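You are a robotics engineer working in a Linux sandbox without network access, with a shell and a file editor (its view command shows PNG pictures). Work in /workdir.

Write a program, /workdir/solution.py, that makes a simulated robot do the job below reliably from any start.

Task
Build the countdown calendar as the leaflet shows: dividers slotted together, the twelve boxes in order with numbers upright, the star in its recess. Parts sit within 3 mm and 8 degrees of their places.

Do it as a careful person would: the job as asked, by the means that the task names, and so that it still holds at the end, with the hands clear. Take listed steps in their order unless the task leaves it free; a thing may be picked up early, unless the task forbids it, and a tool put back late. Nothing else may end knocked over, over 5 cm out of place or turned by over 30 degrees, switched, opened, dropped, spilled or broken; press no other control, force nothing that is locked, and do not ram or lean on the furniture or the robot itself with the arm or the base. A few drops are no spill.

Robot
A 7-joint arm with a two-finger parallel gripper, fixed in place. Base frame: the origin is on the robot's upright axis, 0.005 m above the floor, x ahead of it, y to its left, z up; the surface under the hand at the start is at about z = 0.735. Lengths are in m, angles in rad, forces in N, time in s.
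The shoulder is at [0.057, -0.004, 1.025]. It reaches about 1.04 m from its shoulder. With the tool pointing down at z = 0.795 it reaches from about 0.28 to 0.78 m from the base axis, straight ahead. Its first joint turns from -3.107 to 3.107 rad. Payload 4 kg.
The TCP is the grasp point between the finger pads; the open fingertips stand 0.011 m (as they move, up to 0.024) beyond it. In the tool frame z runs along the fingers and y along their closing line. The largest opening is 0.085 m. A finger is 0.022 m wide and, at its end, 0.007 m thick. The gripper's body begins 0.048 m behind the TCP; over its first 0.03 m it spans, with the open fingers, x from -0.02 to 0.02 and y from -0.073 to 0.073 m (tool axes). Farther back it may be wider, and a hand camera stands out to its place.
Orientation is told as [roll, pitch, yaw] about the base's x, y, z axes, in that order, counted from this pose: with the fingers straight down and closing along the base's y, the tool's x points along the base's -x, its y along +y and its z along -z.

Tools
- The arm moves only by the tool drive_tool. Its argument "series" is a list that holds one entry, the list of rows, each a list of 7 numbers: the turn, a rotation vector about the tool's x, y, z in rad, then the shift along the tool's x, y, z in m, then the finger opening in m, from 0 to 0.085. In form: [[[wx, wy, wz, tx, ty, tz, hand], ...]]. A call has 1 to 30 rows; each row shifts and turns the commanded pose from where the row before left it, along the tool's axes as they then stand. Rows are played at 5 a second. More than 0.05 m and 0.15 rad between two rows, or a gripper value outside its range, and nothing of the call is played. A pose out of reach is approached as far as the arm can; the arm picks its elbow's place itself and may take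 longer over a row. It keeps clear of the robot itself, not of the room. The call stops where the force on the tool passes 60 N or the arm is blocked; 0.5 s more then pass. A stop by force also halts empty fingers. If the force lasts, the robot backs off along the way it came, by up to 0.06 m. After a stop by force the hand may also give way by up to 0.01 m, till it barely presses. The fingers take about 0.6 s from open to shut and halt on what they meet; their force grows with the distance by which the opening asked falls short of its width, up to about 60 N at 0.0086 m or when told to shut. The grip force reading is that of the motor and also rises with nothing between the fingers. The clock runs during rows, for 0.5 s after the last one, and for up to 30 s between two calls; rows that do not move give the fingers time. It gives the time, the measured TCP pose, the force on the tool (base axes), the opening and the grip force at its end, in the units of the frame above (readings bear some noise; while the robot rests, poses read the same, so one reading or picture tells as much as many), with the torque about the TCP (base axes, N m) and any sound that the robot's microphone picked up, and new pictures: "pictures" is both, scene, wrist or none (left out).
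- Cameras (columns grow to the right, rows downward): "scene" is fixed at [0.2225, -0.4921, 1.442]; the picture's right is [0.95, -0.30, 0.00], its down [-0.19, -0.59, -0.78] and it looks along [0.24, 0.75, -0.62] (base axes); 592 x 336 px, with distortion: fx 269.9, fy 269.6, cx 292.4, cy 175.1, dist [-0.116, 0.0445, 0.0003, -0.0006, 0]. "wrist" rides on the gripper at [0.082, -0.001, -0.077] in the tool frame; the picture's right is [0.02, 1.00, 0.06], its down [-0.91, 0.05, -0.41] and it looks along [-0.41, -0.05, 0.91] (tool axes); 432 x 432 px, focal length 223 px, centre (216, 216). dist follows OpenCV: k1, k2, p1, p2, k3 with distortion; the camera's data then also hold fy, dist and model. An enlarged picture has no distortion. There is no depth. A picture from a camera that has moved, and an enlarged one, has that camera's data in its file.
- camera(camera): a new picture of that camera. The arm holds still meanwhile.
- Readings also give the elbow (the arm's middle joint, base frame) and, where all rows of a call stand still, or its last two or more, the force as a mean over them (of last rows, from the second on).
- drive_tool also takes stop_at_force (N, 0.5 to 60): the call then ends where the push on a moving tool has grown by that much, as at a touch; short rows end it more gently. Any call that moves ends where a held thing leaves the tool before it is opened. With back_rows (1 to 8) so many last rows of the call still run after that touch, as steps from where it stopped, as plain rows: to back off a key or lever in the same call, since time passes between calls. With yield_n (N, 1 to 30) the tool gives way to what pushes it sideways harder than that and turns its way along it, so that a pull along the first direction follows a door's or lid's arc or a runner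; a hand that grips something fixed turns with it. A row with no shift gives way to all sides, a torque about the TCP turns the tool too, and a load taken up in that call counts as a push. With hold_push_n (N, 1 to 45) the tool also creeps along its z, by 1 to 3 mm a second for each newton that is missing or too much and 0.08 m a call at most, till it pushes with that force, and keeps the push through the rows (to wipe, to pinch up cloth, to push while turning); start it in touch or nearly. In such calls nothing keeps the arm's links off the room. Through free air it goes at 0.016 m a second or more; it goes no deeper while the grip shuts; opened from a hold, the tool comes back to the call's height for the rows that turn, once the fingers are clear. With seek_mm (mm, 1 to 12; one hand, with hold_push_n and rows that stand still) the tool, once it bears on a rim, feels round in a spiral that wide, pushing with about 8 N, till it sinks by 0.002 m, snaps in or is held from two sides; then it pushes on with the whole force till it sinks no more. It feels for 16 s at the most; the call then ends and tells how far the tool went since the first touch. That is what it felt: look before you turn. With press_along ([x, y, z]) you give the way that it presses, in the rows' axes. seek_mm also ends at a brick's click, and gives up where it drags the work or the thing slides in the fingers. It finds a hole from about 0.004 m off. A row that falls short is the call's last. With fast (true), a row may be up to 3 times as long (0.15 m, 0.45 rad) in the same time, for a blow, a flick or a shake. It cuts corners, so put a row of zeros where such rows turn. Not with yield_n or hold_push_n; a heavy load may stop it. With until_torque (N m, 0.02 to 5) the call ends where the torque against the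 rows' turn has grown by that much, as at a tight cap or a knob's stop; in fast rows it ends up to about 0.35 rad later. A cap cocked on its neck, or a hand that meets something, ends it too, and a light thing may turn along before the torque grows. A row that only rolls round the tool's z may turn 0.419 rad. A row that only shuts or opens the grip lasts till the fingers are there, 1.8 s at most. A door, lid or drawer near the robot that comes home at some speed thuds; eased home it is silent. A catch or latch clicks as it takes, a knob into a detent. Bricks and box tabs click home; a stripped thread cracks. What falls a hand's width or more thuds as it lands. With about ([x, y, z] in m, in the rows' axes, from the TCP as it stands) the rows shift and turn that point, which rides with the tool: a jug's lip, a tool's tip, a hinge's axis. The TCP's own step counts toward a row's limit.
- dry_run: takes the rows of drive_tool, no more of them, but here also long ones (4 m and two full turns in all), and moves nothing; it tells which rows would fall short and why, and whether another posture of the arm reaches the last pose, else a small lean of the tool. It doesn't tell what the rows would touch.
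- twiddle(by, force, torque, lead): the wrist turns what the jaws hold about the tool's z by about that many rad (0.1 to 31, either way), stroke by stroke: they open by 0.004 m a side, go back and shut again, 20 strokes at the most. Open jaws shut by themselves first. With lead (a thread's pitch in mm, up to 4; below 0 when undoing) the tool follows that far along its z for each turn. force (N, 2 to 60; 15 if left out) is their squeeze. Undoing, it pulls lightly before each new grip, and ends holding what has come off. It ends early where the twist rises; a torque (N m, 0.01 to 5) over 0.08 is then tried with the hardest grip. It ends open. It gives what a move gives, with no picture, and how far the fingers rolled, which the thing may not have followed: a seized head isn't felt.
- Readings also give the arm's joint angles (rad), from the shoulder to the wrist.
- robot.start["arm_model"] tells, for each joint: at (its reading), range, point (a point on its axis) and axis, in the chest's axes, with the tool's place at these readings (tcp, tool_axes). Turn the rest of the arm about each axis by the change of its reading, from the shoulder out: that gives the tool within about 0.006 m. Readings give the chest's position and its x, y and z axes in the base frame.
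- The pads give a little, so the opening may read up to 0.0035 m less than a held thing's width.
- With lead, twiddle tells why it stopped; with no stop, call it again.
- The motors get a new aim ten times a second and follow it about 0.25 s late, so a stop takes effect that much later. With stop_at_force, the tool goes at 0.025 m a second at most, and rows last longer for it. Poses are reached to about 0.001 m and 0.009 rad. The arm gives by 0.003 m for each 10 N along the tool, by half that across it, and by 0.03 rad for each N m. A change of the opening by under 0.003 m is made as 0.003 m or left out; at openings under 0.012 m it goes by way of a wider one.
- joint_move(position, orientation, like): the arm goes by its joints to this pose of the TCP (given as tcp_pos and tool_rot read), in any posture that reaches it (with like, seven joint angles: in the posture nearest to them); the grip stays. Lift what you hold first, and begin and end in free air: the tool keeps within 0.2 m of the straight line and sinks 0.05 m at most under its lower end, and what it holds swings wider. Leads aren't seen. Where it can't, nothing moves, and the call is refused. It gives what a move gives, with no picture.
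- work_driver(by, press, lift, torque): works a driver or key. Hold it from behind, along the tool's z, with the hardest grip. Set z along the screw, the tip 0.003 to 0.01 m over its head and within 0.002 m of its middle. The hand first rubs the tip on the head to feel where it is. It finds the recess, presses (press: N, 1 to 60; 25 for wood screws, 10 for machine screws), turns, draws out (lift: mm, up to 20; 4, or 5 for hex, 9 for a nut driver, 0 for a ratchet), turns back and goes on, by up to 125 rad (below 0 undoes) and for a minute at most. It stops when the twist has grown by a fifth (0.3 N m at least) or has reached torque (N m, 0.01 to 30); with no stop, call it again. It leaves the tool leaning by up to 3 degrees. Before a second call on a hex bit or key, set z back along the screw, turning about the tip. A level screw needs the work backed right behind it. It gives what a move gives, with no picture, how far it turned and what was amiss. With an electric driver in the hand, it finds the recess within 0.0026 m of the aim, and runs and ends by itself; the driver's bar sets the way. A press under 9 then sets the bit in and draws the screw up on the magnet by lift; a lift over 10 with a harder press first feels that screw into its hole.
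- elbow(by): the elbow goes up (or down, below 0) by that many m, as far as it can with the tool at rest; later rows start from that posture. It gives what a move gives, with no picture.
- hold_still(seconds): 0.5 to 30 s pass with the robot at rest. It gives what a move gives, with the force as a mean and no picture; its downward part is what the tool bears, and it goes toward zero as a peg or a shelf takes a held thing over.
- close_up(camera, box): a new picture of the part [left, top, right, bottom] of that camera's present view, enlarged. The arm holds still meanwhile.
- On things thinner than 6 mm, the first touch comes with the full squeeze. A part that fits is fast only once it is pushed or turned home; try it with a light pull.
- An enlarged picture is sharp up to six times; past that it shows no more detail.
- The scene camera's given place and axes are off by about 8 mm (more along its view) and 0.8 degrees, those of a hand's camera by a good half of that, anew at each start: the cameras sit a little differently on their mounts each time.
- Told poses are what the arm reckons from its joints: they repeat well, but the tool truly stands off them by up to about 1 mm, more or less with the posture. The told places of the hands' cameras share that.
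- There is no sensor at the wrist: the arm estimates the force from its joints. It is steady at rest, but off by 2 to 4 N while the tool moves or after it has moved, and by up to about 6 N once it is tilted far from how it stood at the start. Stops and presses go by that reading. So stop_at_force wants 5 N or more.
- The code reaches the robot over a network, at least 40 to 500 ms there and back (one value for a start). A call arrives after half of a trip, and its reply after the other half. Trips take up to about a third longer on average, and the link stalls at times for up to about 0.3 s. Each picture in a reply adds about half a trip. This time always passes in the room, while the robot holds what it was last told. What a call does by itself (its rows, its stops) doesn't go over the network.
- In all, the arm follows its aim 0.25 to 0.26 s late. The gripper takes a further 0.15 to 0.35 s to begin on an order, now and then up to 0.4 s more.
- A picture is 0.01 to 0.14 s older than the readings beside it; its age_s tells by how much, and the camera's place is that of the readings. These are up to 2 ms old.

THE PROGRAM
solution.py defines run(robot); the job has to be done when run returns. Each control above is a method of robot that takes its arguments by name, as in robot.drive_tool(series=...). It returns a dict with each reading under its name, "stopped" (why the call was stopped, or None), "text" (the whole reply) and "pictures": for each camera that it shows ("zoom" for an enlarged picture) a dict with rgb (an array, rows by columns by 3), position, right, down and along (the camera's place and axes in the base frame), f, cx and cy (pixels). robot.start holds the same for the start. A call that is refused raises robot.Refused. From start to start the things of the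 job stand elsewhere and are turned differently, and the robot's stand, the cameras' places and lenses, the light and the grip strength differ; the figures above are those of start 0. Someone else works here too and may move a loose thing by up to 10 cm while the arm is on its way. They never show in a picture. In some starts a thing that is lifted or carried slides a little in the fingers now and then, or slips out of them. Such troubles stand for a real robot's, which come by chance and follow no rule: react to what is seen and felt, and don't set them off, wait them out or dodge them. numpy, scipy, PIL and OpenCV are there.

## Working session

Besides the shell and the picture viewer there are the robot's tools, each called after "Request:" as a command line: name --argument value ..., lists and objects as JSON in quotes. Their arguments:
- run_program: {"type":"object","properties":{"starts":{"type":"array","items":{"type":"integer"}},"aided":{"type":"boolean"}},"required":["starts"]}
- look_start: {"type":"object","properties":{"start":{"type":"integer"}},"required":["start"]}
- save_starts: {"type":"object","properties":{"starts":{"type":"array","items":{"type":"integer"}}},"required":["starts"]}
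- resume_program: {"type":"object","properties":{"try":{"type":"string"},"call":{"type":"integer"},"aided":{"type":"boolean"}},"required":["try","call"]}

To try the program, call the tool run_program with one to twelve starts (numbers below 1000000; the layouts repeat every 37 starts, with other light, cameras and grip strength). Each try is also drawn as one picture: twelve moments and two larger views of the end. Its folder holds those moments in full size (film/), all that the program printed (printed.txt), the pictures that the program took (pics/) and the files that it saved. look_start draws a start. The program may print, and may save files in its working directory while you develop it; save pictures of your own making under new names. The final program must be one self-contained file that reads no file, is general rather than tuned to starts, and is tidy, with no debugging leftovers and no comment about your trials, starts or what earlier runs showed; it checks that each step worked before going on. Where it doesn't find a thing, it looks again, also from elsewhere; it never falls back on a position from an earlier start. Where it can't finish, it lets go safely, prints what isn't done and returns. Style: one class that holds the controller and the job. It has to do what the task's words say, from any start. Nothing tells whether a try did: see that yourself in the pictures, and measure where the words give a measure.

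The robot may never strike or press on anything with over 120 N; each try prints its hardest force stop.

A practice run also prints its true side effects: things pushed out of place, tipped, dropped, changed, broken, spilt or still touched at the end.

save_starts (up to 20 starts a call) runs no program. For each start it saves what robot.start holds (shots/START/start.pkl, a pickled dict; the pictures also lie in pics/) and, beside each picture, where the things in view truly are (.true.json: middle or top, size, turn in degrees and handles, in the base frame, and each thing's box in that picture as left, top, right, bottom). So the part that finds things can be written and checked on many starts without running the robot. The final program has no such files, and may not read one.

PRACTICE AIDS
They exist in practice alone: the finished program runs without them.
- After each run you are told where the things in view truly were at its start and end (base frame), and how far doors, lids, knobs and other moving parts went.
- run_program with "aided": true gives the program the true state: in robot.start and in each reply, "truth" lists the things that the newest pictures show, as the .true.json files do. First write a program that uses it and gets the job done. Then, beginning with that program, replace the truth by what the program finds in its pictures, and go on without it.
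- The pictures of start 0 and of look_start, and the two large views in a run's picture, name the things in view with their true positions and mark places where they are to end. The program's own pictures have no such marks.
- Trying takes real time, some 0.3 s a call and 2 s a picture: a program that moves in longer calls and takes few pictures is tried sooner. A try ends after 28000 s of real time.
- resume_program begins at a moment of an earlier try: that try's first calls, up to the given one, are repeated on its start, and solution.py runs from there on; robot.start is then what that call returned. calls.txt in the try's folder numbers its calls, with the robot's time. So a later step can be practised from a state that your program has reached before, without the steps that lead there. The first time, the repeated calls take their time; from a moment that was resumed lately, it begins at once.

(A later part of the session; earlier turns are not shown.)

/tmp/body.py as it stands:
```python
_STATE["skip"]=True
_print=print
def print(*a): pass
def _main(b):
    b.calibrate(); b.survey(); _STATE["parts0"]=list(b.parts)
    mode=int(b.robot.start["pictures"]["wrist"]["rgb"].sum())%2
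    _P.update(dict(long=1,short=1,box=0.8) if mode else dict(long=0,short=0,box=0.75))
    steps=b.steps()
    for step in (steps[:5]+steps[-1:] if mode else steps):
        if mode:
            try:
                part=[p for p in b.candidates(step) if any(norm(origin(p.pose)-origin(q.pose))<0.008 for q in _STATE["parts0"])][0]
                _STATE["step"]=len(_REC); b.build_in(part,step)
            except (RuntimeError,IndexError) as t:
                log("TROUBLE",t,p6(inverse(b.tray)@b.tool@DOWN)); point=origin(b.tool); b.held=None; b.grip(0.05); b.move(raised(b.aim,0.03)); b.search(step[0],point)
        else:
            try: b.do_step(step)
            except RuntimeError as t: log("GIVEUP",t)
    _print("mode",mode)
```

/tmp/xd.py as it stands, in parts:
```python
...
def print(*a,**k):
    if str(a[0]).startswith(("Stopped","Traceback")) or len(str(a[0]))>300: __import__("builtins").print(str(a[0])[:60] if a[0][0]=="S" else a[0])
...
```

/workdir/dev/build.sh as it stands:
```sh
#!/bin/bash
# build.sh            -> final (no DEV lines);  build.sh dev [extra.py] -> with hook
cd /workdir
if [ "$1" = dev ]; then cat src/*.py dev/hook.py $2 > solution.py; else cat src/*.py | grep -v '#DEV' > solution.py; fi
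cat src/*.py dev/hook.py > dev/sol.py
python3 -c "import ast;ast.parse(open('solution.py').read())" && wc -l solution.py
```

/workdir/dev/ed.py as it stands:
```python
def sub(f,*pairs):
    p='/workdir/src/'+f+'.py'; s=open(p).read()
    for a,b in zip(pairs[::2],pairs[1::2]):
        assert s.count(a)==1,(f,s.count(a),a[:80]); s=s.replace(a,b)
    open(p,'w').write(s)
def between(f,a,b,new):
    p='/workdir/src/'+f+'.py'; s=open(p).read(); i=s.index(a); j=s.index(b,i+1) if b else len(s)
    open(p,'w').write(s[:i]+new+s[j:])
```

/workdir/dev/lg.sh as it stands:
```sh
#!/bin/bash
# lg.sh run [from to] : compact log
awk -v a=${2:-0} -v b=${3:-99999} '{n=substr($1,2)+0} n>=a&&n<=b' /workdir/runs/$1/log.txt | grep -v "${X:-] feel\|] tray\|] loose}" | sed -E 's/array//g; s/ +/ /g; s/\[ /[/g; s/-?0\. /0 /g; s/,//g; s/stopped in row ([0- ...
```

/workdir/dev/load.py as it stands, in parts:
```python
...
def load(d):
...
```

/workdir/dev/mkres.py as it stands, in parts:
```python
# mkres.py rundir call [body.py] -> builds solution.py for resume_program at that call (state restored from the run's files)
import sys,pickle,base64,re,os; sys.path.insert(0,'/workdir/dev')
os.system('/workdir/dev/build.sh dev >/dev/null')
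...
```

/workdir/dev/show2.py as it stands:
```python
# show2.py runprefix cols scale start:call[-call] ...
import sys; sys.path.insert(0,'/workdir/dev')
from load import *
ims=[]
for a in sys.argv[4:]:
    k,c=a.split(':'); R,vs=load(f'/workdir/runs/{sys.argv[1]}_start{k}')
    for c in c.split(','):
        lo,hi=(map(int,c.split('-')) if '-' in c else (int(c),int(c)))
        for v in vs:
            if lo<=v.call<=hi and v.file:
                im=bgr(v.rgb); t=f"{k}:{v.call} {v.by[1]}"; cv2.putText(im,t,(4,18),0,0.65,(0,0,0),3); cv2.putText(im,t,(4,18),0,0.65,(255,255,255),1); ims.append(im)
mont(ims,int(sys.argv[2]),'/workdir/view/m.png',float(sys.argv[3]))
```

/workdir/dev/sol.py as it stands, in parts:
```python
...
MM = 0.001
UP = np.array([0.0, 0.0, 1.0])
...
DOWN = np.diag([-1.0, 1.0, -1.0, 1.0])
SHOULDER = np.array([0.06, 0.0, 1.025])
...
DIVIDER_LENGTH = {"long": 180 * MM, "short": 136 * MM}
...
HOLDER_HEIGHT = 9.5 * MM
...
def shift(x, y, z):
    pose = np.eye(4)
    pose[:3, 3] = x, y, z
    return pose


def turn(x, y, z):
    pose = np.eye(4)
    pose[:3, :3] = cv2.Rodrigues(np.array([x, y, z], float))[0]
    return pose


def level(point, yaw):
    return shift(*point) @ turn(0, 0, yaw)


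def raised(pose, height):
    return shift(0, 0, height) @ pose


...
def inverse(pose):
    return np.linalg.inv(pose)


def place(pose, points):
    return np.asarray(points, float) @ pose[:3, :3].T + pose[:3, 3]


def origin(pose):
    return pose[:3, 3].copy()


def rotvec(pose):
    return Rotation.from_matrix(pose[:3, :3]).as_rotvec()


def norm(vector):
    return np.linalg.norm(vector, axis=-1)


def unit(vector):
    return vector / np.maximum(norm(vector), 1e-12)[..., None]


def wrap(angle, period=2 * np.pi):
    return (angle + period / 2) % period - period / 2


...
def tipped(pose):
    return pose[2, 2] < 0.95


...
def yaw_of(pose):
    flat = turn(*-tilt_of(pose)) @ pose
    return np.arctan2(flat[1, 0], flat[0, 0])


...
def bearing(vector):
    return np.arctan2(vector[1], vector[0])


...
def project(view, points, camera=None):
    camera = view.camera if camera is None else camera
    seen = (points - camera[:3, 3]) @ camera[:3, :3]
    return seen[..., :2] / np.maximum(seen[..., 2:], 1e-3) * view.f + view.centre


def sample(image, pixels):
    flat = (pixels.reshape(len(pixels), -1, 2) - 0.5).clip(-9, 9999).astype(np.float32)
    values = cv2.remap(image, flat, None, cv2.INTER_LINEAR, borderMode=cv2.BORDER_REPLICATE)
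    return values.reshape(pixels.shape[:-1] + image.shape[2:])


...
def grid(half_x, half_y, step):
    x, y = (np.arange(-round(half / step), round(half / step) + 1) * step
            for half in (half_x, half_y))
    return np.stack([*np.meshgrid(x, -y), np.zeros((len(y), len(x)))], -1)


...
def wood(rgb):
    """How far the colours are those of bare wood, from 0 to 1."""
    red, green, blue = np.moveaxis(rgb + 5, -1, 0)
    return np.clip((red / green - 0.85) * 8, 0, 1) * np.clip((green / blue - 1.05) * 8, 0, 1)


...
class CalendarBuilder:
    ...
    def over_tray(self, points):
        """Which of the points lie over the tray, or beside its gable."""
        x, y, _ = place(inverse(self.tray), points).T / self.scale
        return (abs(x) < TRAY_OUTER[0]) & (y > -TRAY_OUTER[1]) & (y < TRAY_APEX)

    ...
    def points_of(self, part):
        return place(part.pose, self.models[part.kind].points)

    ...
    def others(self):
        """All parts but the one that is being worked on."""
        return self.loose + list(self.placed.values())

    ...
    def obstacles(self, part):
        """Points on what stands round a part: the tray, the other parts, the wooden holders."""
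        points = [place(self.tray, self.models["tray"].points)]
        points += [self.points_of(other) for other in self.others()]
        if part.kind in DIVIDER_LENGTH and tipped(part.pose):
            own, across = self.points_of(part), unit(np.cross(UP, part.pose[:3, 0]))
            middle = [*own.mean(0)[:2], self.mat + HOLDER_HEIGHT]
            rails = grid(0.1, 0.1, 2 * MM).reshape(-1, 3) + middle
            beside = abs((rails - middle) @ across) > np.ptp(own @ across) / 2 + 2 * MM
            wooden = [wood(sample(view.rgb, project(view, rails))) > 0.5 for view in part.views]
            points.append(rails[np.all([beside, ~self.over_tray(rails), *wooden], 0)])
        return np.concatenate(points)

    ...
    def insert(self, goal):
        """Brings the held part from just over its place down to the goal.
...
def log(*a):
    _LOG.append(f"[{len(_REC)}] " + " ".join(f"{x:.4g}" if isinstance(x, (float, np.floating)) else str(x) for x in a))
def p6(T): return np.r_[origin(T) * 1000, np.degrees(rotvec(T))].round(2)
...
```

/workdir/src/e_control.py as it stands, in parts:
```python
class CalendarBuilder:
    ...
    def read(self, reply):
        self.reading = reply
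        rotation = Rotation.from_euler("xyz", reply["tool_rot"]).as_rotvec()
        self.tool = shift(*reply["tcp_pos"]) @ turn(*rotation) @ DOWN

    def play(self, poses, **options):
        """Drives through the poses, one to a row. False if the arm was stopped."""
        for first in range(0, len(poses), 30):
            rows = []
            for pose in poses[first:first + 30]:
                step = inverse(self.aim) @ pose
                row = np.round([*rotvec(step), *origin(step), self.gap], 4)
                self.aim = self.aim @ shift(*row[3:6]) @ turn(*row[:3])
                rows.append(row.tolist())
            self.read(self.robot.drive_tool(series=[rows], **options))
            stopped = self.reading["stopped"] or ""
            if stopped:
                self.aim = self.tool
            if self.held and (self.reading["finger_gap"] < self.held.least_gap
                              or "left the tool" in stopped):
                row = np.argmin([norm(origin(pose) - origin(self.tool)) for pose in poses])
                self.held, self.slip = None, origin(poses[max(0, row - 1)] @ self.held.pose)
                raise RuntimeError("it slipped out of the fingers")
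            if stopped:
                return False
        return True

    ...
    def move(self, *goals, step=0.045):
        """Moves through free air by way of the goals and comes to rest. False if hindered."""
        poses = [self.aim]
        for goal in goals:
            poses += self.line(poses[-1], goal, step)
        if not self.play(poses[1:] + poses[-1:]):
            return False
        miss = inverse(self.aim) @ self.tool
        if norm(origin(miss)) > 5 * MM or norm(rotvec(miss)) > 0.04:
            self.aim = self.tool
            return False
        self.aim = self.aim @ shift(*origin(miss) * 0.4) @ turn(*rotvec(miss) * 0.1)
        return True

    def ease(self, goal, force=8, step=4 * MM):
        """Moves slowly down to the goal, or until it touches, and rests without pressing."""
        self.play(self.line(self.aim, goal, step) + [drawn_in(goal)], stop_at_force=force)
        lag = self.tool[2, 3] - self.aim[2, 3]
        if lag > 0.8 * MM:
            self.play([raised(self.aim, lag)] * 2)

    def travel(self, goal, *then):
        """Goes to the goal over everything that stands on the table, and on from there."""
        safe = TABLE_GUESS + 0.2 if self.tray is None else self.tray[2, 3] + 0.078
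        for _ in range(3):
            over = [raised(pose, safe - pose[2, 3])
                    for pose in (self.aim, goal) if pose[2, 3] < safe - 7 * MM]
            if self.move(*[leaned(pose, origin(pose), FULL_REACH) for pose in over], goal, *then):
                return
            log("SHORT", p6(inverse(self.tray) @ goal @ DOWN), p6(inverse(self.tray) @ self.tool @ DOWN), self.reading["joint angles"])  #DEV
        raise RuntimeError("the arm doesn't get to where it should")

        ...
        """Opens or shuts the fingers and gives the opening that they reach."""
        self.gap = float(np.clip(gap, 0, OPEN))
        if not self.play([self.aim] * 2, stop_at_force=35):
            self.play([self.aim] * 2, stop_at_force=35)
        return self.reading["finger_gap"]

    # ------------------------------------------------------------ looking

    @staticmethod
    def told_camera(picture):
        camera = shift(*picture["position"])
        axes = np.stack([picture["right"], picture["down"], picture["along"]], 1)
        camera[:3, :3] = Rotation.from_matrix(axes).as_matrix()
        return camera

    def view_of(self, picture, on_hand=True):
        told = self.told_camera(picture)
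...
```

Request:
resume_program --try "031_start123" --call 214

```text
start 123: the program ran to its end; ended at 374 s after 3 calls; force stops 0; side effects: none; picture: runs/032_start123/film.png
truly, at the start (base frame, m): long divider middle [0.426, 0.616, 0.767], turned 132.0 degrees; long divider middle [0.446, 0.634, 0.767], turned 129.0 degrees; short divider middle [0.667, 0.255, 0.767], turned 129.0 degrees; short divider middle [0.7, 0.282, 0.767], turned 129.0 degrees; short divider middle [0.715, 0.31, 0.767], turned 133.0 degrees; green countdown box middle [0.632, 0.14, 0.773], turned 107.0 degrees; white countdown box middle [0.329, 0.608, 0.773], turned 71.0 degrees; gold countdown box middle [0.824, 0.196, 0.773], turned -92.0 degrees; pink countdown box middle [0.574, 0.172, 0.773], turned 132.0 degrees; blue countdown box middle [0.382, 0.352, 0.773], turned -154.0 degrees; red countdown box middle [0.598, 0.277, 0.773], turned -67.0 degrees; teal countdown box middle [0.24, 0.69, 0.767], turned 64.0 degrees; cream countdown box middle [0.272, 0.458, 0.773], turned -3.0 degrees; yellow countdown box middle [0.473, 0.257, 0.773], turned 78.0 degrees; purple countdown box middle [0.41, 0.523, 0.773], turned -89.0 degrees; silver countdown box middle [0.618, 0.212, 0.773], turned 107.0 degrees
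truly, at the end (base frame, m): long divider middle [0.524, 0.414, 0.771], turned 129.0 degrees; long divider middle [0.492, 0.388, 0.771], turned 129.0 degrees; short divider middle [0.482, 0.434, 0.771], turned -141.0 degrees; short divider middle [0.534, 0.369, 0.771], turned -141.0 degrees; short divider middle [0.508, 0.402, 0.771], turned -141.0 degrees; green countdown box middle [0.597, 0.42, 0.805], turned -126.0 degrees; white countdown box middle [0.329, 0.608, 0.773], turned 71.0 degrees; gold countdown box middle [0.825, 0.198, 0.773], turned -92.0 degrees; pink countdown box middle [0.575, 0.172, 0.773], turned 132.0 degrees; blue countdown box middle [0.383, 0.353, 0.773], turned -154.0 degrees; red countdown box middle [0.599, 0.278, 0.773], turned -67.0 degrees; teal countdown box middle [0.24, 0.69, 0.767], turned 64.0 degrees; cream countdown box middle [0.273, 0.458, 0.773], turned -3.0 degrees; yellow countdown box middle [0.475, 0.258, 0.773], turned 78.0 degrees; purple countdown box middle [0.411, 0.523, 0.773], turned -89.0 degrees; silver countdown box middle [0.619, 0.213, 0.773], turned 107.0 degrees
[0.417, 1.412, -1.766, 0.618, -1.51, -1.812, 3.047] 
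at [0.436, 1.405, -1.859, 0.585, -1.428, -1.866, 3.068] [0.441, 0.1631, 1.1]
0.15 15.0 clock: 373.9
tcp_pos: [0.3929, 0.3097, 0.9349]
tool_rot: [-0.002, -0.003, -2.473]
force: [1.0, 1.4, 1.3]
wrist_torque: [-0.27, 0.25, 0.09]
finger_gap: 0.0288
grasp_force: 0.1
joint angles: [0.543, 0.476, -0.298, 1.639, 0.154, 1.052, -0.218]
elbow: [0.227, 0.0939, 1.4]
chest position: [-0.0002, -0.0002, 1.0248]
chest axes: [[1.0, 0.0, 0.0], [0.0, 1.0, 0.0], [0.0, 0.0, 1.0]]
```

```bash
cd /workdir && cat > /tmp/e.py <<'EOF'
import sys; sys.path.insert(0,'/workdir/dev')
from ed import *
sub('e_control','''    def travel(self, goal, *then):
''','''    def unwind(self):
        """Lifts the hand high and brings the arm back into its usual posture."""
        ahead = float(bearing(origin(self.tool)))
        point = place(turn(0, 0, ahead), [0.5, 0, SHOULDER[2]]).tolist()
        self.move(raised(self.aim, 0.08), level(point, yaw_of(self.tool @ DOWN)) @ DOWN)
        with suppress(self.robot.Refused):
            self.read(self.robot.joint_move(position=point, orientation=[0, 0, wrap(ahead - np.pi)],
                                            like=[ahead, 0.5, 0, 1.5, 0, 1.1, 0]))
        self.aim = self.tool
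        log("UNWOUND", self.reading["joint angles"])  #DEV

    def travel(self, goal, *then):
''','''        for _ in range(3):
            over = ''','''        for last_try in (False, False, True):
            folded_over = self.reading["joint angles"][5] < 0 and not tipped(self.tool @ DOWN)
            if folded_over or last_try:
                self.unwind()
            over = ''')
EOF
python3 /tmp/e.py; python3 dev/mkres.py runs/031_start132 173 slip=0
```

```text
1717 solution.py
```

Request:
resume_program --try "031_start132" --call 173

```text
start 132: the program ran to its end; ended at 558 s after 94 calls; force stops 0; side effects: none; picture: runs/033_start132/film.png
truly, at the start (base frame, m): long divider middle [0.271, 0.703, 0.764], turned 145.0 degrees; long divider middle [0.302, 0.748, 0.764], turned 145.0 degrees; short divider middle [0.634, 0.423, 0.764], turned 145.0 degrees; short divider middle [0.673, 0.466, 0.764], turned 147.0 degrees; short divider middle [0.679, 0.486, 0.764], turned 145.0 degrees; green countdown box middle [0.474, 0.356, 0.77], turned 175.0 degrees; white countdown box middle [0.225, 0.612, 0.77], turned 88.0 degrees; gold countdown box middle [0.652, 0.331, 0.77], turned -117.0 degrees; pink countdown box middle [0.29, 0.561, 0.77], turned 144.0 degrees; blue countdown box middle [0.651, 0.209, 0.77], turned -6.0 degrees; red countdown box middle [0.405, 0.395, 0.77], turned 177.0 degrees; teal countdown box middle [0.087, 0.683, 0.77], turned -134.0 degrees; cream countdown box middle [0.27, 0.501, 0.77], turned 176.0 degrees; yellow countdown box middle [0.182, 0.557, 0.77], turned 121.0 degrees; purple countdown box middle [0.057, 0.592, 0.77], turned 123.0 degrees; silver countdown box middle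 [0.546, 0.305, 0.77], turned -94.0 degrees
truly, at the end (base frame, m): long divider middle [0.441, 0.544, 0.768], turned 146.0 degrees; long divider middle [0.416, 0.507, 0.768], turned -34.0 degrees; short divider middle [0.392, 0.55, 0.768], turned -124.0 degrees; short divider middle [0.465, 0.501, 0.768], turned -124.0 degrees; short divider middle [0.429, 0.526, 0.768], turned 56.0 degrees; green countdown box middle [0.474, 0.36, 0.77], turned 176.0 degrees; white countdown box middle [0.224, 0.615, 0.77], turned 88.0 degrees; gold countdown box middle [0.652, 0.335, 0.77], turned -117.0 degrees; pink countdown box middle [0.29, 0.565, 0.77], turned 145.0 degrees; blue countdown box middle [0.651, 0.213, 0.77], turned -6.0 degrees; red countdown box middle [0.405, 0.399, 0.77], turned 177.0 degrees; teal countdown box middle [0.086, 0.685, 0.77], turned -134.0 degrees; cream countdown box middle [0.269, 0.504, 0.77], turned 177.0 degrees; yellow countdown box middle [0.181, 0.56, 0.77], turned 121.0 degrees; purple countdown box middle [0.056, 0.595, 0.77], turned 123.0 degrees; silver countdown box middle [0.546, 0.309, 0.77], turned -94.0 degrees
25 short divider: the fingers missed it
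```

```bash
cd /workdir && X='] feel\|] loose\|] hold\|] sunk\|] rate' dev/lg.sh 033_start132 | cut -c1-140;  X='] loose' dev/lg.sh 031_start132 0 175| grep "] tray" | cut -c1-100; python3 dev/show2.py 031 4 0.5 132:129,131,149,151,175,177,187,189
```

```text
[0] ===== short 0
[0] grasp 4.489 -1.533 [-24.64 -1.48 10.06 -44.71 -9.48 172.49] 0.01098 0
[4] look short None
[10] fallen 0.8259 [225.25 123.41 -23.57 -73.08 -0.31 0.02]
[16] look short (0 0.92 ([0  -3.4 -0.3 -0.3 11.1 -179.5]) ([225.2 122.2 -20.4 0.1 -98.  -150.9]))
[16] grasp F 7.815 -1.4 [-55.3 2.68 25.52 -7.73 27.36 -1.77] 0.03642 0
[19] ground False [1.33 0.13 0.73 -0.13 -0.02 0.23] [-0.6 2.0 0.4]
[22] STOP stopped in row 2: the held thing left the tool; the commanded pose is now the measured one [1.3 1.1 -0.6] 0
[23] pinched [2.0 1.2 -0.4] 0
[25] gripped -2.978 44.2 [0.6 1.1 -1.0] [-54.93 0.94 23.67 -7.86 27.32 -1.88]
[25] TROUBLE the fingers missed it [279.01 106.87 12.59 -42.23 -11.8 172.58]
[27] grasp F 11.47 -1.252 [63.03 3.9 25.18 -10.35 -8.2 1.03] 0.03642 0
[33] look short None
[39] fallen 0.6404 [215.5 239.08 -39.05 69.17 71.04 69.55]
[44] SHORT [242.84 188.24 39.99 28.62 14.98 -86.64] [243.78 191.34 51.39 29.29 15.14 -86.58] [0.66 1.286 -0.066 0.417 0.075 0.918 0.297]
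[45] SHORT [242.84 188.24 39.99 28.62 14.98 -86.64] [242.21 185.87 28.89 27.73 14.6 -86.77] [0.658 1.309 -0.068 0.424 0.073 0.913 0.297]
[47] UNWOUND [0.702 0.367 -0.012 1.471 0.009 1.306 -0.082]
[49] look short (0 0.82 ([-0.2 0.4 -29.2 0.5 180  1.4]) ([214.9 239.3 -38.7 68.8 70.2 70.2]))
[49] grasp F 3.357 0.3207 [-61.98 0 22.79 -40.16 0 175.46] 0.03778 0
[52] ground False [1.39 -0.1 0.09 0.23 0.08 0.11] [-0.2 2.0 0.1]
[55] gripped 0.2162 22.8 [-0.3 2.0 1.8] [-60.2 -0.65 23.41 -40.44 -0.13 175.3 ]
[58] set down [0 0.77 -0.48 0.13 0 0.06] [1.8 0.5 0.0] [1.302 1.328 0.483 0.384 -0.028 1.503 -1.778]
[60] grasp S 8.009 1.433 [-69.5 0 15.56 0 0 0 ] 0.01991 2.648
[66] look short (0 0.94 ([0.6 0.4 0.8 -2.2 -1.4 0.5]) ([0.6 54.  1.1 90.6 -0.9 -1.3]))
[66] grasp S 6.857 -1.439 [69.5 0 15.56 0 0 180 ] 0.0192 1.308
[68] ground True [-0.08 -0.51 2.12 0.23 0 0.06] [0.9 3.3 0.5]
[70] pinched [0.5 4.1 14.3] 0.0031
[72] gripped -0.07796 49.7 [1.4 1.5 -1.0] [69.38 0.57 13.21 0.12 -0.45 179.93]
[76] STOP row 17 [-0.4 -0.4 1.2] 0.0029
[76] set down [-0.06 -0.36 -1.39 -0.17 0.1 -0.2 ] [-0.4 -0.4 1.2] [0.969 1.325 -0.684 0.319 0.665 1.564 1.363]
[79] gripped -0.07796 49.6 [0.1 1.0 0.7] [0.27 -0.22 6.91 0 0.18 -179.92]
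[83] tray 0.9954 217 [-2.96 0.69 -0.07 0.02 0.01 0.37]
[89] grasp 2.947e-05 0.01214 [0 0 6.95 0 0 180 ] 0.01098 0
[93] look short (0 0.88 ([0  -0.2 -0.1 0  0.1 0.3]) ([0.2 0  -0.1 0  0.1 90.3]))
[93] ===== box 1
[93] real time 198.5 cpu 46.64
[50] tray 0.9679 241 [-0.09 -0.13 -0.2 -0.01 -0.01 -0.02]
[117] tray 0.9822 221 [0.37 0.68 -0.39 -0.01 -0.01 -0.14]
[137] tray 0.9829 172 [-0.57 1.53 -0.12 -0.03 -0.01 0.21]
[164] tray 0.9778 176 [-0.2 0.14 -0.13 -0.02 0.01 -0.08]
```

View /workdir/view/m.png

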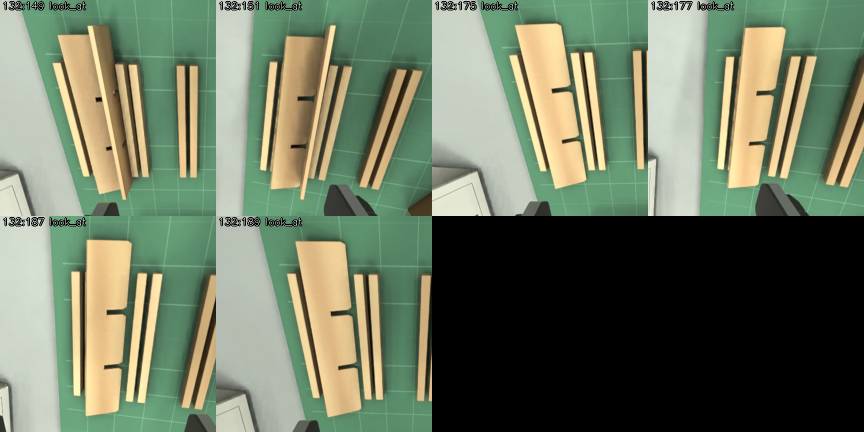

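```bash
cd /workdir && python3 - <<'EOF'
import pickle
R=pickle.load(open('runs/033_start132/rec.pkl','rb'))['rec']
for i in range(39,48):
    n,k,q=R[i]; print(i+1,n,len(k.get('series',[[]])[0]),q.get('clock'),q.get('tcp_pos'),q.get('force'),q.get('joint angles'),[l for l in q['text'].split('\n') if 'reach' in l or 'stop' in l])
R=pickle.load(open('runs/031_start123/rec.pkl','rb'))['rec']
print(R[205][2]['text'], R[205][2]['stopped'])
EOF
X='] feel\|] hold\|] sunk\|] rate' dev/lg.sh 031_start132 126 147| cut -c1-140;  grep "loose short" runs/031_start132/log.txt; python3 dev/show2.py 031 3 0.7 132:128,130,149
```

```text
40 drive_tool 14 441.9 [0.6371, 0.612, 0.8261] [1.0, 1.6, -1.2] [0.799, 1.267, -0.066, 0.445, 0.068, 1.002, 0.154] []
41 close_up 0 None None None None []
42 drive_tool 5 444.8 [0.688, 0.5759, 0.827] [0.6, 1.9, -1.1] [0.728, 1.281, -0.068, 0.424, 0.072, 0.976, 0.23] []
43 close_up 0 None None None None []
44 drive_tool 5 447.0 [0.7396, 0.5419, 0.8339] [0.1, 0.1, 2.1] [0.66, 1.286, -0.066, 0.417, 0.075, 0.918, 0.297] []
45 drive_tool 4 449.3 [0.7352, 0.5383, 0.8114] [0.4, 1.4, -1.5] [0.658, 1.309, -0.068, 0.424, 0.073, 0.913, 0.297] []
46 drive_tool 13 453.7 [0.4031, 0.2931, 1.0218] [0.4, 0.7, -1.8] [0.613, 0.365, -0.129, 1.491, 0.045, 1.285, 0.239] []
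47 joint_move 0 455.7 [0.4034, 0.2958, 1.025] [1.4, 0.9, -0.7] [0.702, 0.367, -0.012, 1.471, 0.009, 1.306, -0.082] []
48 drive_tool 12 459.8 [0.7372, 0.54, 0.8235] [1.1, 1.0, -0.6] [0.658, 1.288, -0.068, 0.445, 0.073, 0.897, 0.293] []
clock: 346.9
tcp_pos: [0.537, 0.4545, 0.8596]
tool_rot: [0.0, 0.005, -1.969]
force: [0.3, 1.3, -0.3]
wrist_torque: [-0.26, 0.04, 0.02]
finger_gap: 0.0204
grasp_force: 11.4
joint angles: [0.428, 1.388, -1.642, 0.813, -1.655, -1.742, 3.06]
elbow: [0.441, 0.1601, 1.1068]
out of reach, approached as far as the arm can: row 14 (row 14: joint 7 at its end (1 is at the shoulder); short by 0.003 m and 0.07 rad)
joints allow a turn about the tool's z of: [6.109, 0.0]
chest position: [-0.0002, -0.0002, 1.0248]
chest axes: [[1.0, 0.0, 0.0], [0.0, 1.0, 0.0], [0.0, 0.0, 1.0]] None
[126] look long (0 0.92 ([-0.7 -0.3 -0.5 0.1 0  0 ]) ([-0.7 -22.1 -0.5 0.1 0  0 ]))
[126] ===== short 0
[126] grasp 0.1566 -1.228 [0 0 6.95 0 0 180 ] 0.01098 0
[130] look short (0 0.85 ([-1.  0.8 0.8 0.6 -0.1 -0.2]) ([223.6 36.2 -4.1 4.9 -0.1 0 ]))
[130] grasp 0.1593 -1.231 [0 0 6.95 0 0 180 ] 0.01098 0
[133] gripped -0.07796 49.7 [-0.4 -1.8 -0.7] [0.66 -0.71 7.24 -0.58 -0.31 -179.78]
[137] tray 0.9829 172 [-0.57 1.53 -0.12 -0.03 -0.01 0.21]
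[143] grasp 0.0006283 -0.05605 [0 0 6.95 0 0 180 ] 0.01098 0
[147] look short (0 0.89 ([0.4 0.1 0.1 0  0.1 -0.3]) ([-43.8 0.4 0.1 -0.1 0.1 89.7]))
[147] ===== short 0
[147] grasp 2.442 -1.503 [-58.89 -0.13 9.39 -44.56 -0.87 174.25] 0.01098 0
[39] loose short 0 0.9266 [225.23 112.76  -3.97   0.     0.    -0.76]
[39] loose short 0 0.9177 [225.03  35.36  -4.9    4.29   0.04  -0.02]
[39] loose short 0 0.9014 [231.13  92.96  -3.97   0.     0.     1.53]
```

View /workdir/view/m.png

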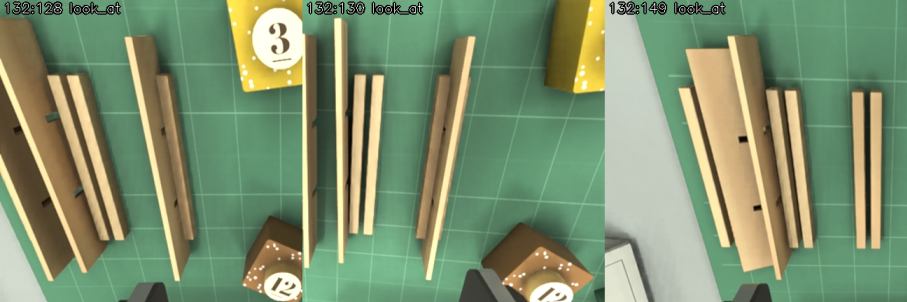

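```bash
cd /workdir && cat > /tmp/e.py <<'EOF'
import sys; sys.path.insert(0,'/workdir/dev')
from ed import *
sub('e_control','''            if stopped:
                self.aim = self.tool
''','''            cut_short = stopped or "out of reach" in self.reading["text"]
            if cut_short:
                self.aim = self.tool
''','''            if stopped:
                return False
''','''            if cut_short:
                return False
''','False if the arm was stopped.','False if the rows were cut short.')
between('e_control','        if not self.play(poses[1:] + poses[-1:]):','    def ease',
'''        for rows in (poses[1:] + poses[-1:], poses[-1:] * 4):
            if not self.play(rows):
                return False
            miss = inverse(self.aim) @ self.tool
            if norm(origin(miss)) < 5 * MM and norm(rotvec(miss)) < 0.04:
                self.aim = self.aim @ shift(*origin(miss) * 0.4) @ turn(*rotvec(miss) * 0.1)
                return True
            log("LATE", p6(miss), self.reading["force"])  #DEV
        self.aim = self.tool
        return False

''')
between('g_job','        points = [place(self.tray, self.models["tray"].points)]','    @staticmethod',
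'''        points = place(self.tray, self.models["tray"].points)
        if part.kind in DIVIDER_LENGTH and tipped(part.pose):
            own, across = self.points_of(part), unit(np.cross(UP, part.pose[:3, 0]))
            middle = [*own.mean(0)[:2], self.mat + HOLDER_HEIGHT]
            rails = grid(0.1, 0.1, 2 * MM).reshape(-1, 3) + middle
            wooden = [wood(sample(view.rgb, project(view, rails))) > 0.5 for view in part.views]
            points = np.vstack([points, rails[np.all([~self.over_tray(rails), *wooden], 0)]])
            points = points[abs((points - middle) @ across) > np.ptp(own @ across) / 2 + 2 * MM]
        return np.vstack([points, *map(self.points_of, self.others())])

''')
EOF
python3 /tmp/e.py; dev/build.sh dev; python3 dev/t_plan.py 031_132:107; python3 - <<'EOF'
# distribution of the miss after free moves
import pickle,glob,sys,numpy as np
for d in sorted(glob.glob('runs/03[01]_*')):
    R=pickle.load(open(d+'/rec.pkl','rb'))['rec']; print(d,sum('out of reach' in q['text'] for n,k,q in R))
EOF
cat dev/ev.py | head -40
```

```text
1706 solution.py
031_132:107 [0] grasp S 4.823 -1.559 [ -0.     0.    15.56   0.    -0.   180.  ] 0.01911 0
runs/030_start86 0
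runs/030_start93 0
runs/030_start95 0
runs/031_start123 10
runs/031_start132 0
runs/031_start143 0
# ev.py rundirs : one compact line of events per troubled step
import sys,re
def nums(s): return [float(x) for x in re.findall(r'-?\d+\.?\d*(?:e-?\d+)?',s)]
for d in sys.argv[1:]:
    out=[];cur=None
    for l in open(d+'/log.txt'):
        m=re.match(r'\[(\d+)\] (\S+) ?(.*)',l)
        if not m: continue
        c,k,r=m.groups(); v=nums(r)
        if k=='=====': cur=[f"{r}@{c}:"]; out.append(cur)
        elif cur is None: continue
        elif k=='DROP': cur.append('DROP')
        elif k=='TROUBLE': cur.append('!'+[w for w in('slipped','missed','way','get','stuck','') if w in r][0]+c)
        elif k=='look' and 'None' in r: cur.append('none'+c)
        elif k=='fallen': cur.append(f"f{v[0]:.1f}")
        elif k=='rate': cur.append(f"r{v[0]:.2f}")
        elif k=='pinched': cur.append(f"P{v[8]:.0f}N{v[9]*1000:.0f}")
        elif k=='ground': cur.append(f"gnd{v[0]:.1f}")
        elif k=='under': cur.append(f"scoop{c}")
        elif k=='gripped': cur.append(f"G{v[1]:.0f}")
        elif k=='set': cur.append(f"set{v[2]:.1f}")
        elif k=='sunk': cur.append(f"in{v[2]:.0f}")
        elif k in('SHORT','KEY','drag','Traceback'): cur.append(k+c+(':'+r[:14] if k=='KEY' else ''))
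    print(d.split('/')[-1],len(out),'steps')
    for s in out:
        if len(s)>4: print('  ',' '.join(s))
```

Request:
run_program --starts '[150,151,152,157,158,159]'

```text
start 150: the program ran to its end; ended at 703 s after 459 calls; force stops 0; side effects: none; picture: runs/034_start150/film.png
truly, at the start (base frame, m): long divider middle [0.287, 0.594, 0.766], turned 128.0 degrees; long divider middle [0.347, 0.662, 0.766], turned 137.0 degrees; short divider middle [0.61, 0.286, 0.766], turned 136.0 degrees; short divider middle [0.625, 0.317, 0.766], turned 135.0 degrees; short divider middle [0.653, 0.337, 0.766], turned 135.0 degrees; green countdown box middle [0.327, 0.343, 0.772], turned 84.0 degrees; white countdown box middle [0.115, 0.616, 0.772], turned -159.0 degrees; gold countdown box middle [0.436, 0.236, 0.772], turned -162.0 degrees; pink countdown box middle [0.18, 0.493, 0.772], turned -70.0 degrees; blue countdown box middle [0.564, 0.14, 0.772], turned -117.0 degrees; red countdown box middle [0.289, 0.395, 0.772], turned 57.0 degrees; teal countdown box middle [0.086, 0.534, 0.772], turned -148.0 degrees; cream countdown box middle [0.232, 0.438, 0.772], turned 127.0 degrees; yellow countdown box middle [0.387, 0.279, 0.772], turned -52.0 degrees; purple countdown box middle [0.29, 0.48, 0.772], turned 138.0 degrees; silver countdown box middle [0.55, 0.233, 0.772], turned -48.0 degrees
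truly, at the end (base frame, m): long divider middle [0.444, 0.43, 0.77], turned 136.0 degrees; long divider middle [0.414, 0.4, 0.77], turned 136.0 degrees; short divider middle [0.398, 0.444, 0.77], turned -134.0 degrees; short divider middle [0.459, 0.385, 0.77], turned -134.0 degrees; short divider middle [0.429, 0.415, 0.77], turned -134.0 degrees; green countdown box middle [0.412, 0.49, 0.776], turned -44.0 degrees; white countdown box middle [0.443, 0.461, 0.776], turned -44.0 degrees; gold countdown box middle [0.474, 0.431, 0.776], turned -44.0 degrees; pink countdown box middle [0.505, 0.401, 0.776], turned -44.0 degrees; blue countdown box middle [0.383, 0.459, 0.776], turned -44.0 degrees; red countdown box middle [0.414, 0.43, 0.776], turned -44.0 degrees; teal countdown box middle [0.444, 0.4, 0.776], turned -44.0 degrees; cream countdown box middle [0.475, 0.37, 0.776], turned -44.0 degrees; yellow countdown box middle [0.354, 0.429, 0.776], turned -43.0 degrees; purple countdown box middle [0.384, 0.398, 0.776], turned -44.0 degrees; silver countdown box middle [0.414, 0.369, 0.776], turned -44.0 degrees
48 long divider: it slipped out of the fingers
69 long divider: the fingers missed it
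203 short divider: it slipped out of the fingers

start 151: the program ran to its end; ended at 644 s after 436 calls; force stops 0; side effects: none; picture: runs/034_start151/film.png
truly, at the start (base frame, m): long divider middle [0.448, 0.578, 0.764], turned 122.0 degrees; long divider middle [0.495, 0.607, 0.764], turned 122.0 degrees; short divider middle [0.667, 0.178, 0.764], turned 122.0 degrees; short divider middle [0.705, 0.201, 0.764], turned 122.0 degrees; short divider middle [0.742, 0.225, 0.764], turned 122.0 degrees; green countdown box middle [0.388, 0.36, 0.77], turned 119.0 degrees; white countdown box middle [0.496, 0.137, 0.77], turned -87.0 degrees; gold countdown box middle [0.462, 0.189, 0.77], turned 115.0 degrees; pink countdown box middle [0.585, 0.022, 0.77], turned 9.0 degrees; blue countdown box middle [0.316, 0.427, 0.77], turned 119.0 degrees; red countdown box middle [0.305, 0.496, 0.77], turned 105.0 degrees; teal countdown box middle [0.239, 0.507, 0.77], turned -37.0 degrees; cream countdown box middle [0.645, -0.009, 0.77], turned -37.0 degrees; yellow countdown box middle [0.451, 0.478, 0.77], turned -23.0 degrees; purple countdown box middle [0.357, 0.535, 0.77], turned -122.0 degrees; silver countdown box middle [0.234, 0.577, 0.77], turned -144.0 degrees
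truly, at the end (base frame, m): long divider middle [0.542, 0.363, 0.768], turned 122.0 degrees; long divider middle [0.505, 0.34, 0.768], turned 122.0 degrees; short divider middle [0.523, 0.352, 0.768], turned -148.0 degrees; short divider middle [0.499, 0.389, 0.768], turned -148.0 degrees; short divider middle [0.546, 0.315, 0.768], turned -148.0 degrees; green countdown box middle [0.525, 0.43, 0.773], turned -58.0 degrees; white countdown box middle [0.548, 0.393, 0.773], turned -58.0 degrees; gold countdown box middle [0.571, 0.357, 0.773], turned -58.0 degrees; pink countdown box middle [0.595, 0.32, 0.773], turned -58.0 degrees; blue countdown box middle [0.488, 0.407, 0.773], turned -58.0 degrees; red countdown box middle [0.512, 0.371, 0.773], turned -57.0 degrees; teal countdown box middle [0.535, 0.333, 0.773], turned -58.0 degrees; cream countdown box middle [0.558, 0.297, 0.773], turned -58.0 degrees; yellow countdown box middle [0.452, 0.385, 0.773], turned -58.0 degrees; purple countdown box middle [0.475, 0.348, 0.773], turned -58.0 degrees; silver countdown box middle [0.497, 0.311, 0.773], turned -58.0 degrees
102 short divider: it slipped out of the fingers

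start 152: the program ran to its end; ended at 691 s after 356 calls; force stops 0; side effects: none; picture: runs/034_start152/film.png
truly, at the start (base frame, m): long divider middle [0.288, 0.662, 0.754], turned 144.0 degrees; long divider middle [0.307, 0.709, 0.754], turned 141.0 degrees; short divider middle [0.614, 0.365, 0.754], turned -41.0 degrees; short divider middle [0.643, 0.398, 0.754], turned 139.0 degrees; short divider middle [0.671, 0.431, 0.754], turned 139.0 degrees; green countdown box middle [0.389, 0.35, 0.76], turned -94.0 degrees; white countdown box middle [0.16, 0.747, 0.759], turned 126.0 degrees; gold countdown box middle [0.177, 0.548, 0.76], turned -55.0 degrees; pink countdown box middle [0.532, 0.237, 0.76], turned 38.0 degrees; blue countdown box middle [0.484, 0.287, 0.76], turned -131.0 degrees; red countdown box middle [0.287, 0.593, 0.76], turned 142.0 degrees; teal countdown box middle [0.326, 0.399, 0.76], turned 118.0 degrees; cream countdown box middle [0.621, 0.154, 0.76], turned -28.0 degrees; yellow countdown box middle [0.146, 0.671, 0.76], turned 107.0 degrees; purple countdown box middle [0.219, 0.479, 0.76], turned -137.0 degrees; silver countdown box middle [0.526, 0.362, 0.76], turned 113.0 degrees
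truly, at the end (base frame, m): long divider middle [0.441, 0.503, 0.758], turned 139.0 degrees; long divider middle [0.413, 0.47, 0.758], turned 139.0 degrees; short divider middle [0.454, 0.519, 0.745], turned 143.0 degrees; short divider middle [0.644, 0.403, 0.754], turned 139.0 degrees; short divider middle [0.673, 0.436, 0.754], turned 139.0 degrees; green countdown box middle [0.39, 0.352, 0.76], turned -94.0 degrees; white countdown box middle [0.158, 0.749, 0.758], turned 129.0 degrees; gold countdown box middle [0.177, 0.549, 0.76], turned -54.0 degrees; pink countdown box middle [0.534, 0.241, 0.76], turned 39.0 degrees; blue countdown box middle [0.486, 0.291, 0.76], turned -130.0 degrees; red countdown box middle [0.287, 0.595, 0.76], turned 143.0 degrees; teal countdown box middle [0.328, 0.401, 0.76], turned 118.0 degrees; cream countdown box middle [0.624, 0.158, 0.76], turned -28.0 degrees; yellow countdown box middle [0.145, 0.672, 0.76], turned 107.0 degrees; purple countdown box middle [0.22, 0.48, 0.76], turned -137.0 degrees; silver countdown box middle [0.528, 0.365, 0.76], turned 113.0 degrees
159 short divider: the arm doesn't get to where it should
170 short divider: something is in the fingers' way
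187 short divider: the arm doesn't get to where it should
198 short divider: something is in the fingers' way
210 short divider: something is in the fingers' way
222 short divider: something is in the fingers' way
232 short divider: something is in the fingers' way
244 short divider: something is in the fingers' way
261 short divider: the arm doesn't get to where it should
274 short divider: something is in the fingers' way
291 short divider: the arm doesn't get to where it should
302 short divider: something is in the fingers' way
314 short divider: something is in the fingers' way
332 short divider: the arm doesn't get to where it should
351 short divider: the arm doesn't get to where it should
Stopped: a part won't go into its place. Not done: short divider, short divider, short divider, box 1, box 2, box 3, box 4, box 5, box 6, box 7, box 8, box 9, box 10, box 11, box 12, star.

start 157: the program ran to its end; ended at 693 s after 385 calls; force stops 0; side effects: none; picture: runs/034_start157/film.png
truly, at the start (base frame, m): long divider middle [0.312, 0.621, 0.759], turned 138.0 degrees; long divider middle [0.361, 0.652, 0.759], turned 131.0 degrees; short divider middle [0.626, 0.301, 0.759], turned 135.0 degrees; short divider middle [0.656, 0.331, 0.759], turned 135.0 degrees; short divider middle [0.667, 0.362, 0.759], turned 137.0 degrees; green countdown box middle [0.099, 0.586, 0.765], turned -91.0 degrees; white countdown box middle [0.314, 0.497, 0.765], turned 0.0 degrees; gold countdown box middle [0.275, 0.424, 0.765], turned -136.0 degrees; pink countdown box middle [0.245, 0.719, 0.765], turned -71.0 degrees; blue countdown box middle [0.314, 0.375, 0.765], turned -54.0 degrees; red countdown box middle [0.457, 0.215, 0.765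], turned 165.0 degrees; teal countdown box middle [0.242, 0.484, 0.765], turned 148.0 degrees; cream countdown box middle [0.375, 0.331, 0.765], turned -129.0 degrees; yellow countdown box middle [0.272, 0.574, 0.765], turned 76.0 degrees; purple countdown box middle [0.586, 0.261, 0.765], turned 81.0 degrees; silver countdown box middle [0.625, 0.204, 0.765], turned -133.0 degrees
truly, at the end (base frame, m): long divider middle [0.465, 0.444, 0.763], turned 135.0 degrees; long divider middle [0.435, 0.413, 0.763], turned 135.0 degrees; short divider middle [0.42, 0.458, 0.763], turned -135.0 degrees; short divider middle [0.48, 0.399, 0.763], turned -135.0 degrees; short divider middle [0.45, 0.429, 0.763], turned -135.0 degrees; green countdown box middle [0.435, 0.504, 0.769], turned -45.0 degrees; white countdown box middle [0.465, 0.473, 0.769], turned -45.0 degrees; gold countdown box middle [0.494, 0.444, 0.769], turned -45.0 degrees; pink countdown box middle [0.524, 0.414, 0.769], turned -45.0 degrees; blue countdown box middle [0.406, 0.473, 0.769], turned -45.0 degrees; red countdown box middle [0.436, 0.443, 0.769], turned -45.0 degrees; teal countdown box middle [0.464, 0.414, 0.769], turned -45.0 degrees; cream countdown box middle [0.495, 0.384, 0.769], turned -45.0 degrees; yellow countdown box middle [0.376, 0.443, 0.769], turned -45.0 degrees; purple countdown box middle [0.405, 0.414, 0.769], turned -45.0 degrees; silver countdown box middle [0.436, 0.383, 0.769], turned -45.0 degrees
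168 box 2: the fingers missed it

start 158: the program ran to its end; ended at 706 s after 388 calls; force stops 0; side effects: none; picture: runs/034_start158/film.png
truly, at the start (base frame, m): long divider middle [0.11, 0.685, 0.765], turned 144.0 degrees; long divider middle [0.123, 0.714, 0.765], turned 151.0 degrees; short divider middle [0.436, 0.392, 0.765], turned 131.0 degrees; short divider middle [0.463, 0.427, 0.765], turned 140.0 degrees; short divider middle [0.474, 0.471, 0.765], turned 143.0 degrees; green countdown box middle [0.181, 0.421, 0.771], turned -76.0 degrees; white countdown box middle [0.054, 0.547, 0.771], turned 60.0 degrees; gold countdown box middle [0.362, 0.392, 0.771], turned -133.0 degrees; pink countdown box middle [0.125, 0.55, 0.771], turned 48.0 degrees; blue countdown box middle [-0.016, 0.742, 0.771], turned 171.0 degrees; red countdown box middle [0.113, 0.441, 0.771], turned 23.0 degrees; teal countdown box middle [-0.134, 0.6, 0.768], turned -161.0 degrees; cream countdown box middle [0.354, 0.298, 0.771], turned 42.0 degrees; yellow countdown box middle [0.233, 0.374, 0.771], turned -75.0 degrees; purple countdown box middle [0.412, 0.23, 0.771], turned 161.0 degrees; silver countdown box middle [0.137, 0.619, 0.771], turned 43.0 degrees
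truly, at the end (base frame, m): long divider middle [0.268, 0.528, 0.769], turned 144.0 degrees; long divider middle [0.244, 0.495, 0.769], turned 144.0 degrees; short divider middle [0.222, 0.536, 0.769], turned 54.0 degrees; short divider middle [0.289, 0.487, 0.769], turned -126.0 degrees; short divider middle [0.255, 0.511, 0.769], turned -126.0 degrees; green countdown box middle [0.23, 0.581, 0.775], turned -36.0 degrees; white countdown box middle [0.264, 0.557, 0.775], turned -36.0 degrees; gold countdown box middle [0.296, 0.533, 0.775], turned -36.0 degrees; pink countdown box middle [0.33, 0.508, 0.775], turned -37.0 degrees; blue countdown box middle [0.206, 0.547, 0.775], turned -36.0 degrees; red countdown box middle [0.239, 0.524, 0.775], turned -36.0 degrees; teal countdown box middle [0.272, 0.5, 0.775], turned -36.0 degrees; cream countdown box middle [0.306, 0.475, 0.775], turned -36.0 degrees; yellow countdown box middle [0.182, 0.515, 0.775], turned -35.0 degrees; purple countdown box middle [0.215, 0.49, 0.775], turned -36.0 degrees; silver countdown box middle [0.248, 0.466, 0.775], turned -36.0 degrees
182 box 3: the fingers missed it
263 box 7: it slipped out of the fingers

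start 159: the program ran to its end; ended at 13 s after 6 calls; force stops 0; side effects: none; picture: runs/034_start159/film.png
truly, at the start (base frame, m): long divider middle [0.34, 0.503, 0.768], turned 122.0 degrees; long divider middle [0.372, 0.52, 0.768], turned 124.0 degrees; short divider middle [0.562, 0.102, 0.768], turned 122.0 degrees; short divider middle [0.6, 0.126, 0.768], turned 122.0 degrees; short divider middle [0.638, 0.149, 0.768], turned 122.0 degrees; green countdown box middle [0.219, 0.528, 0.774], turned -86.0 degrees; white countdown box middle [0.338, 0.16, 0.774], turned 61.0 degrees; gold countdown box middle [0.521, 0.092, 0.774], turned -47.0 degrees; pink countdown box middle [0.12, 0.495, 0.774], turned 7.0 degrees; blue countdown box middle [0.388, 0.074, 0.774], turned 68.0 degrees; red countdown box middle [0.321, 0.379, 0.774], turned 154.0 degrees; teal countdown box middle [0.296, 0.473, 0.774], turned -112.0 degrees; cream countdown box middle [0.472, -0.094, 0.774], turned -109.0 degrees; yellow countdown box middle [0.306, 0.208, 0.774], turned 57.0 degrees; purple countdown box middle [0.422, 0.014, 0.774], turned -170.0 degrees; silver countdown box middle [0.236, 0.33, 0.774], turned -64.0 degrees
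truly, at the end (base frame, m): long divider middle [0.34, 0.503, 0.768], turned 122.0 degrees; long divider middle [0.372, 0.52, 0.768], turned 124.0 degrees; short divider middle [0.562, 0.102, 0.768], turned 122.0 degrees; short divider middle [0.6, 0.126, 0.768], turned 122.0 degrees; short divider middle [0.638, 0.149, 0.768], turned 122.0 degrees; green countdown box middle [0.219, 0.528, 0.774], turned -86.0 degrees; white countdown box middle [0.338, 0.16, 0.774], turned 61.0 degrees; gold countdown box middle [0.521, 0.092, 0.774], turned -47.0 degrees; pink countdown box middle [0.12, 0.495, 0.774], turned 7.0 degrees; blue countdown box middle [0.388, 0.074, 0.774], turned 68.0 degrees; red countdown box middle [0.321, 0.379, 0.774], turned 154.0 degrees; teal countdown box middle [0.296, 0.473, 0.774], turned -112.0 degrees; cream countdown box middle [0.472, -0.094, 0.774], turned -109.0 degrees; yellow countdown box middle [0.306, 0.208, 0.774], turned 57.0 degrees; purple countdown box middle [0.422, 0.014, 0.774], turned -170.0 degrees; silver countdown box middle [0.236, 0.33, 0.774], turned -64.0 degrees
 ~~~~~~~~~~~~~^^^^^^
    _assert_stacked_square(a)
    ~~~~~~~~~~~~~~~~~~~~~~^^^
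    raise LinAlgError('%d-dimensional array given. Array must be '
            'at least two-dimensional' % a.ndim)
numpy.linalg.LinAlgError: 0-dimensional array given. Array must be at least two-dimensional
```

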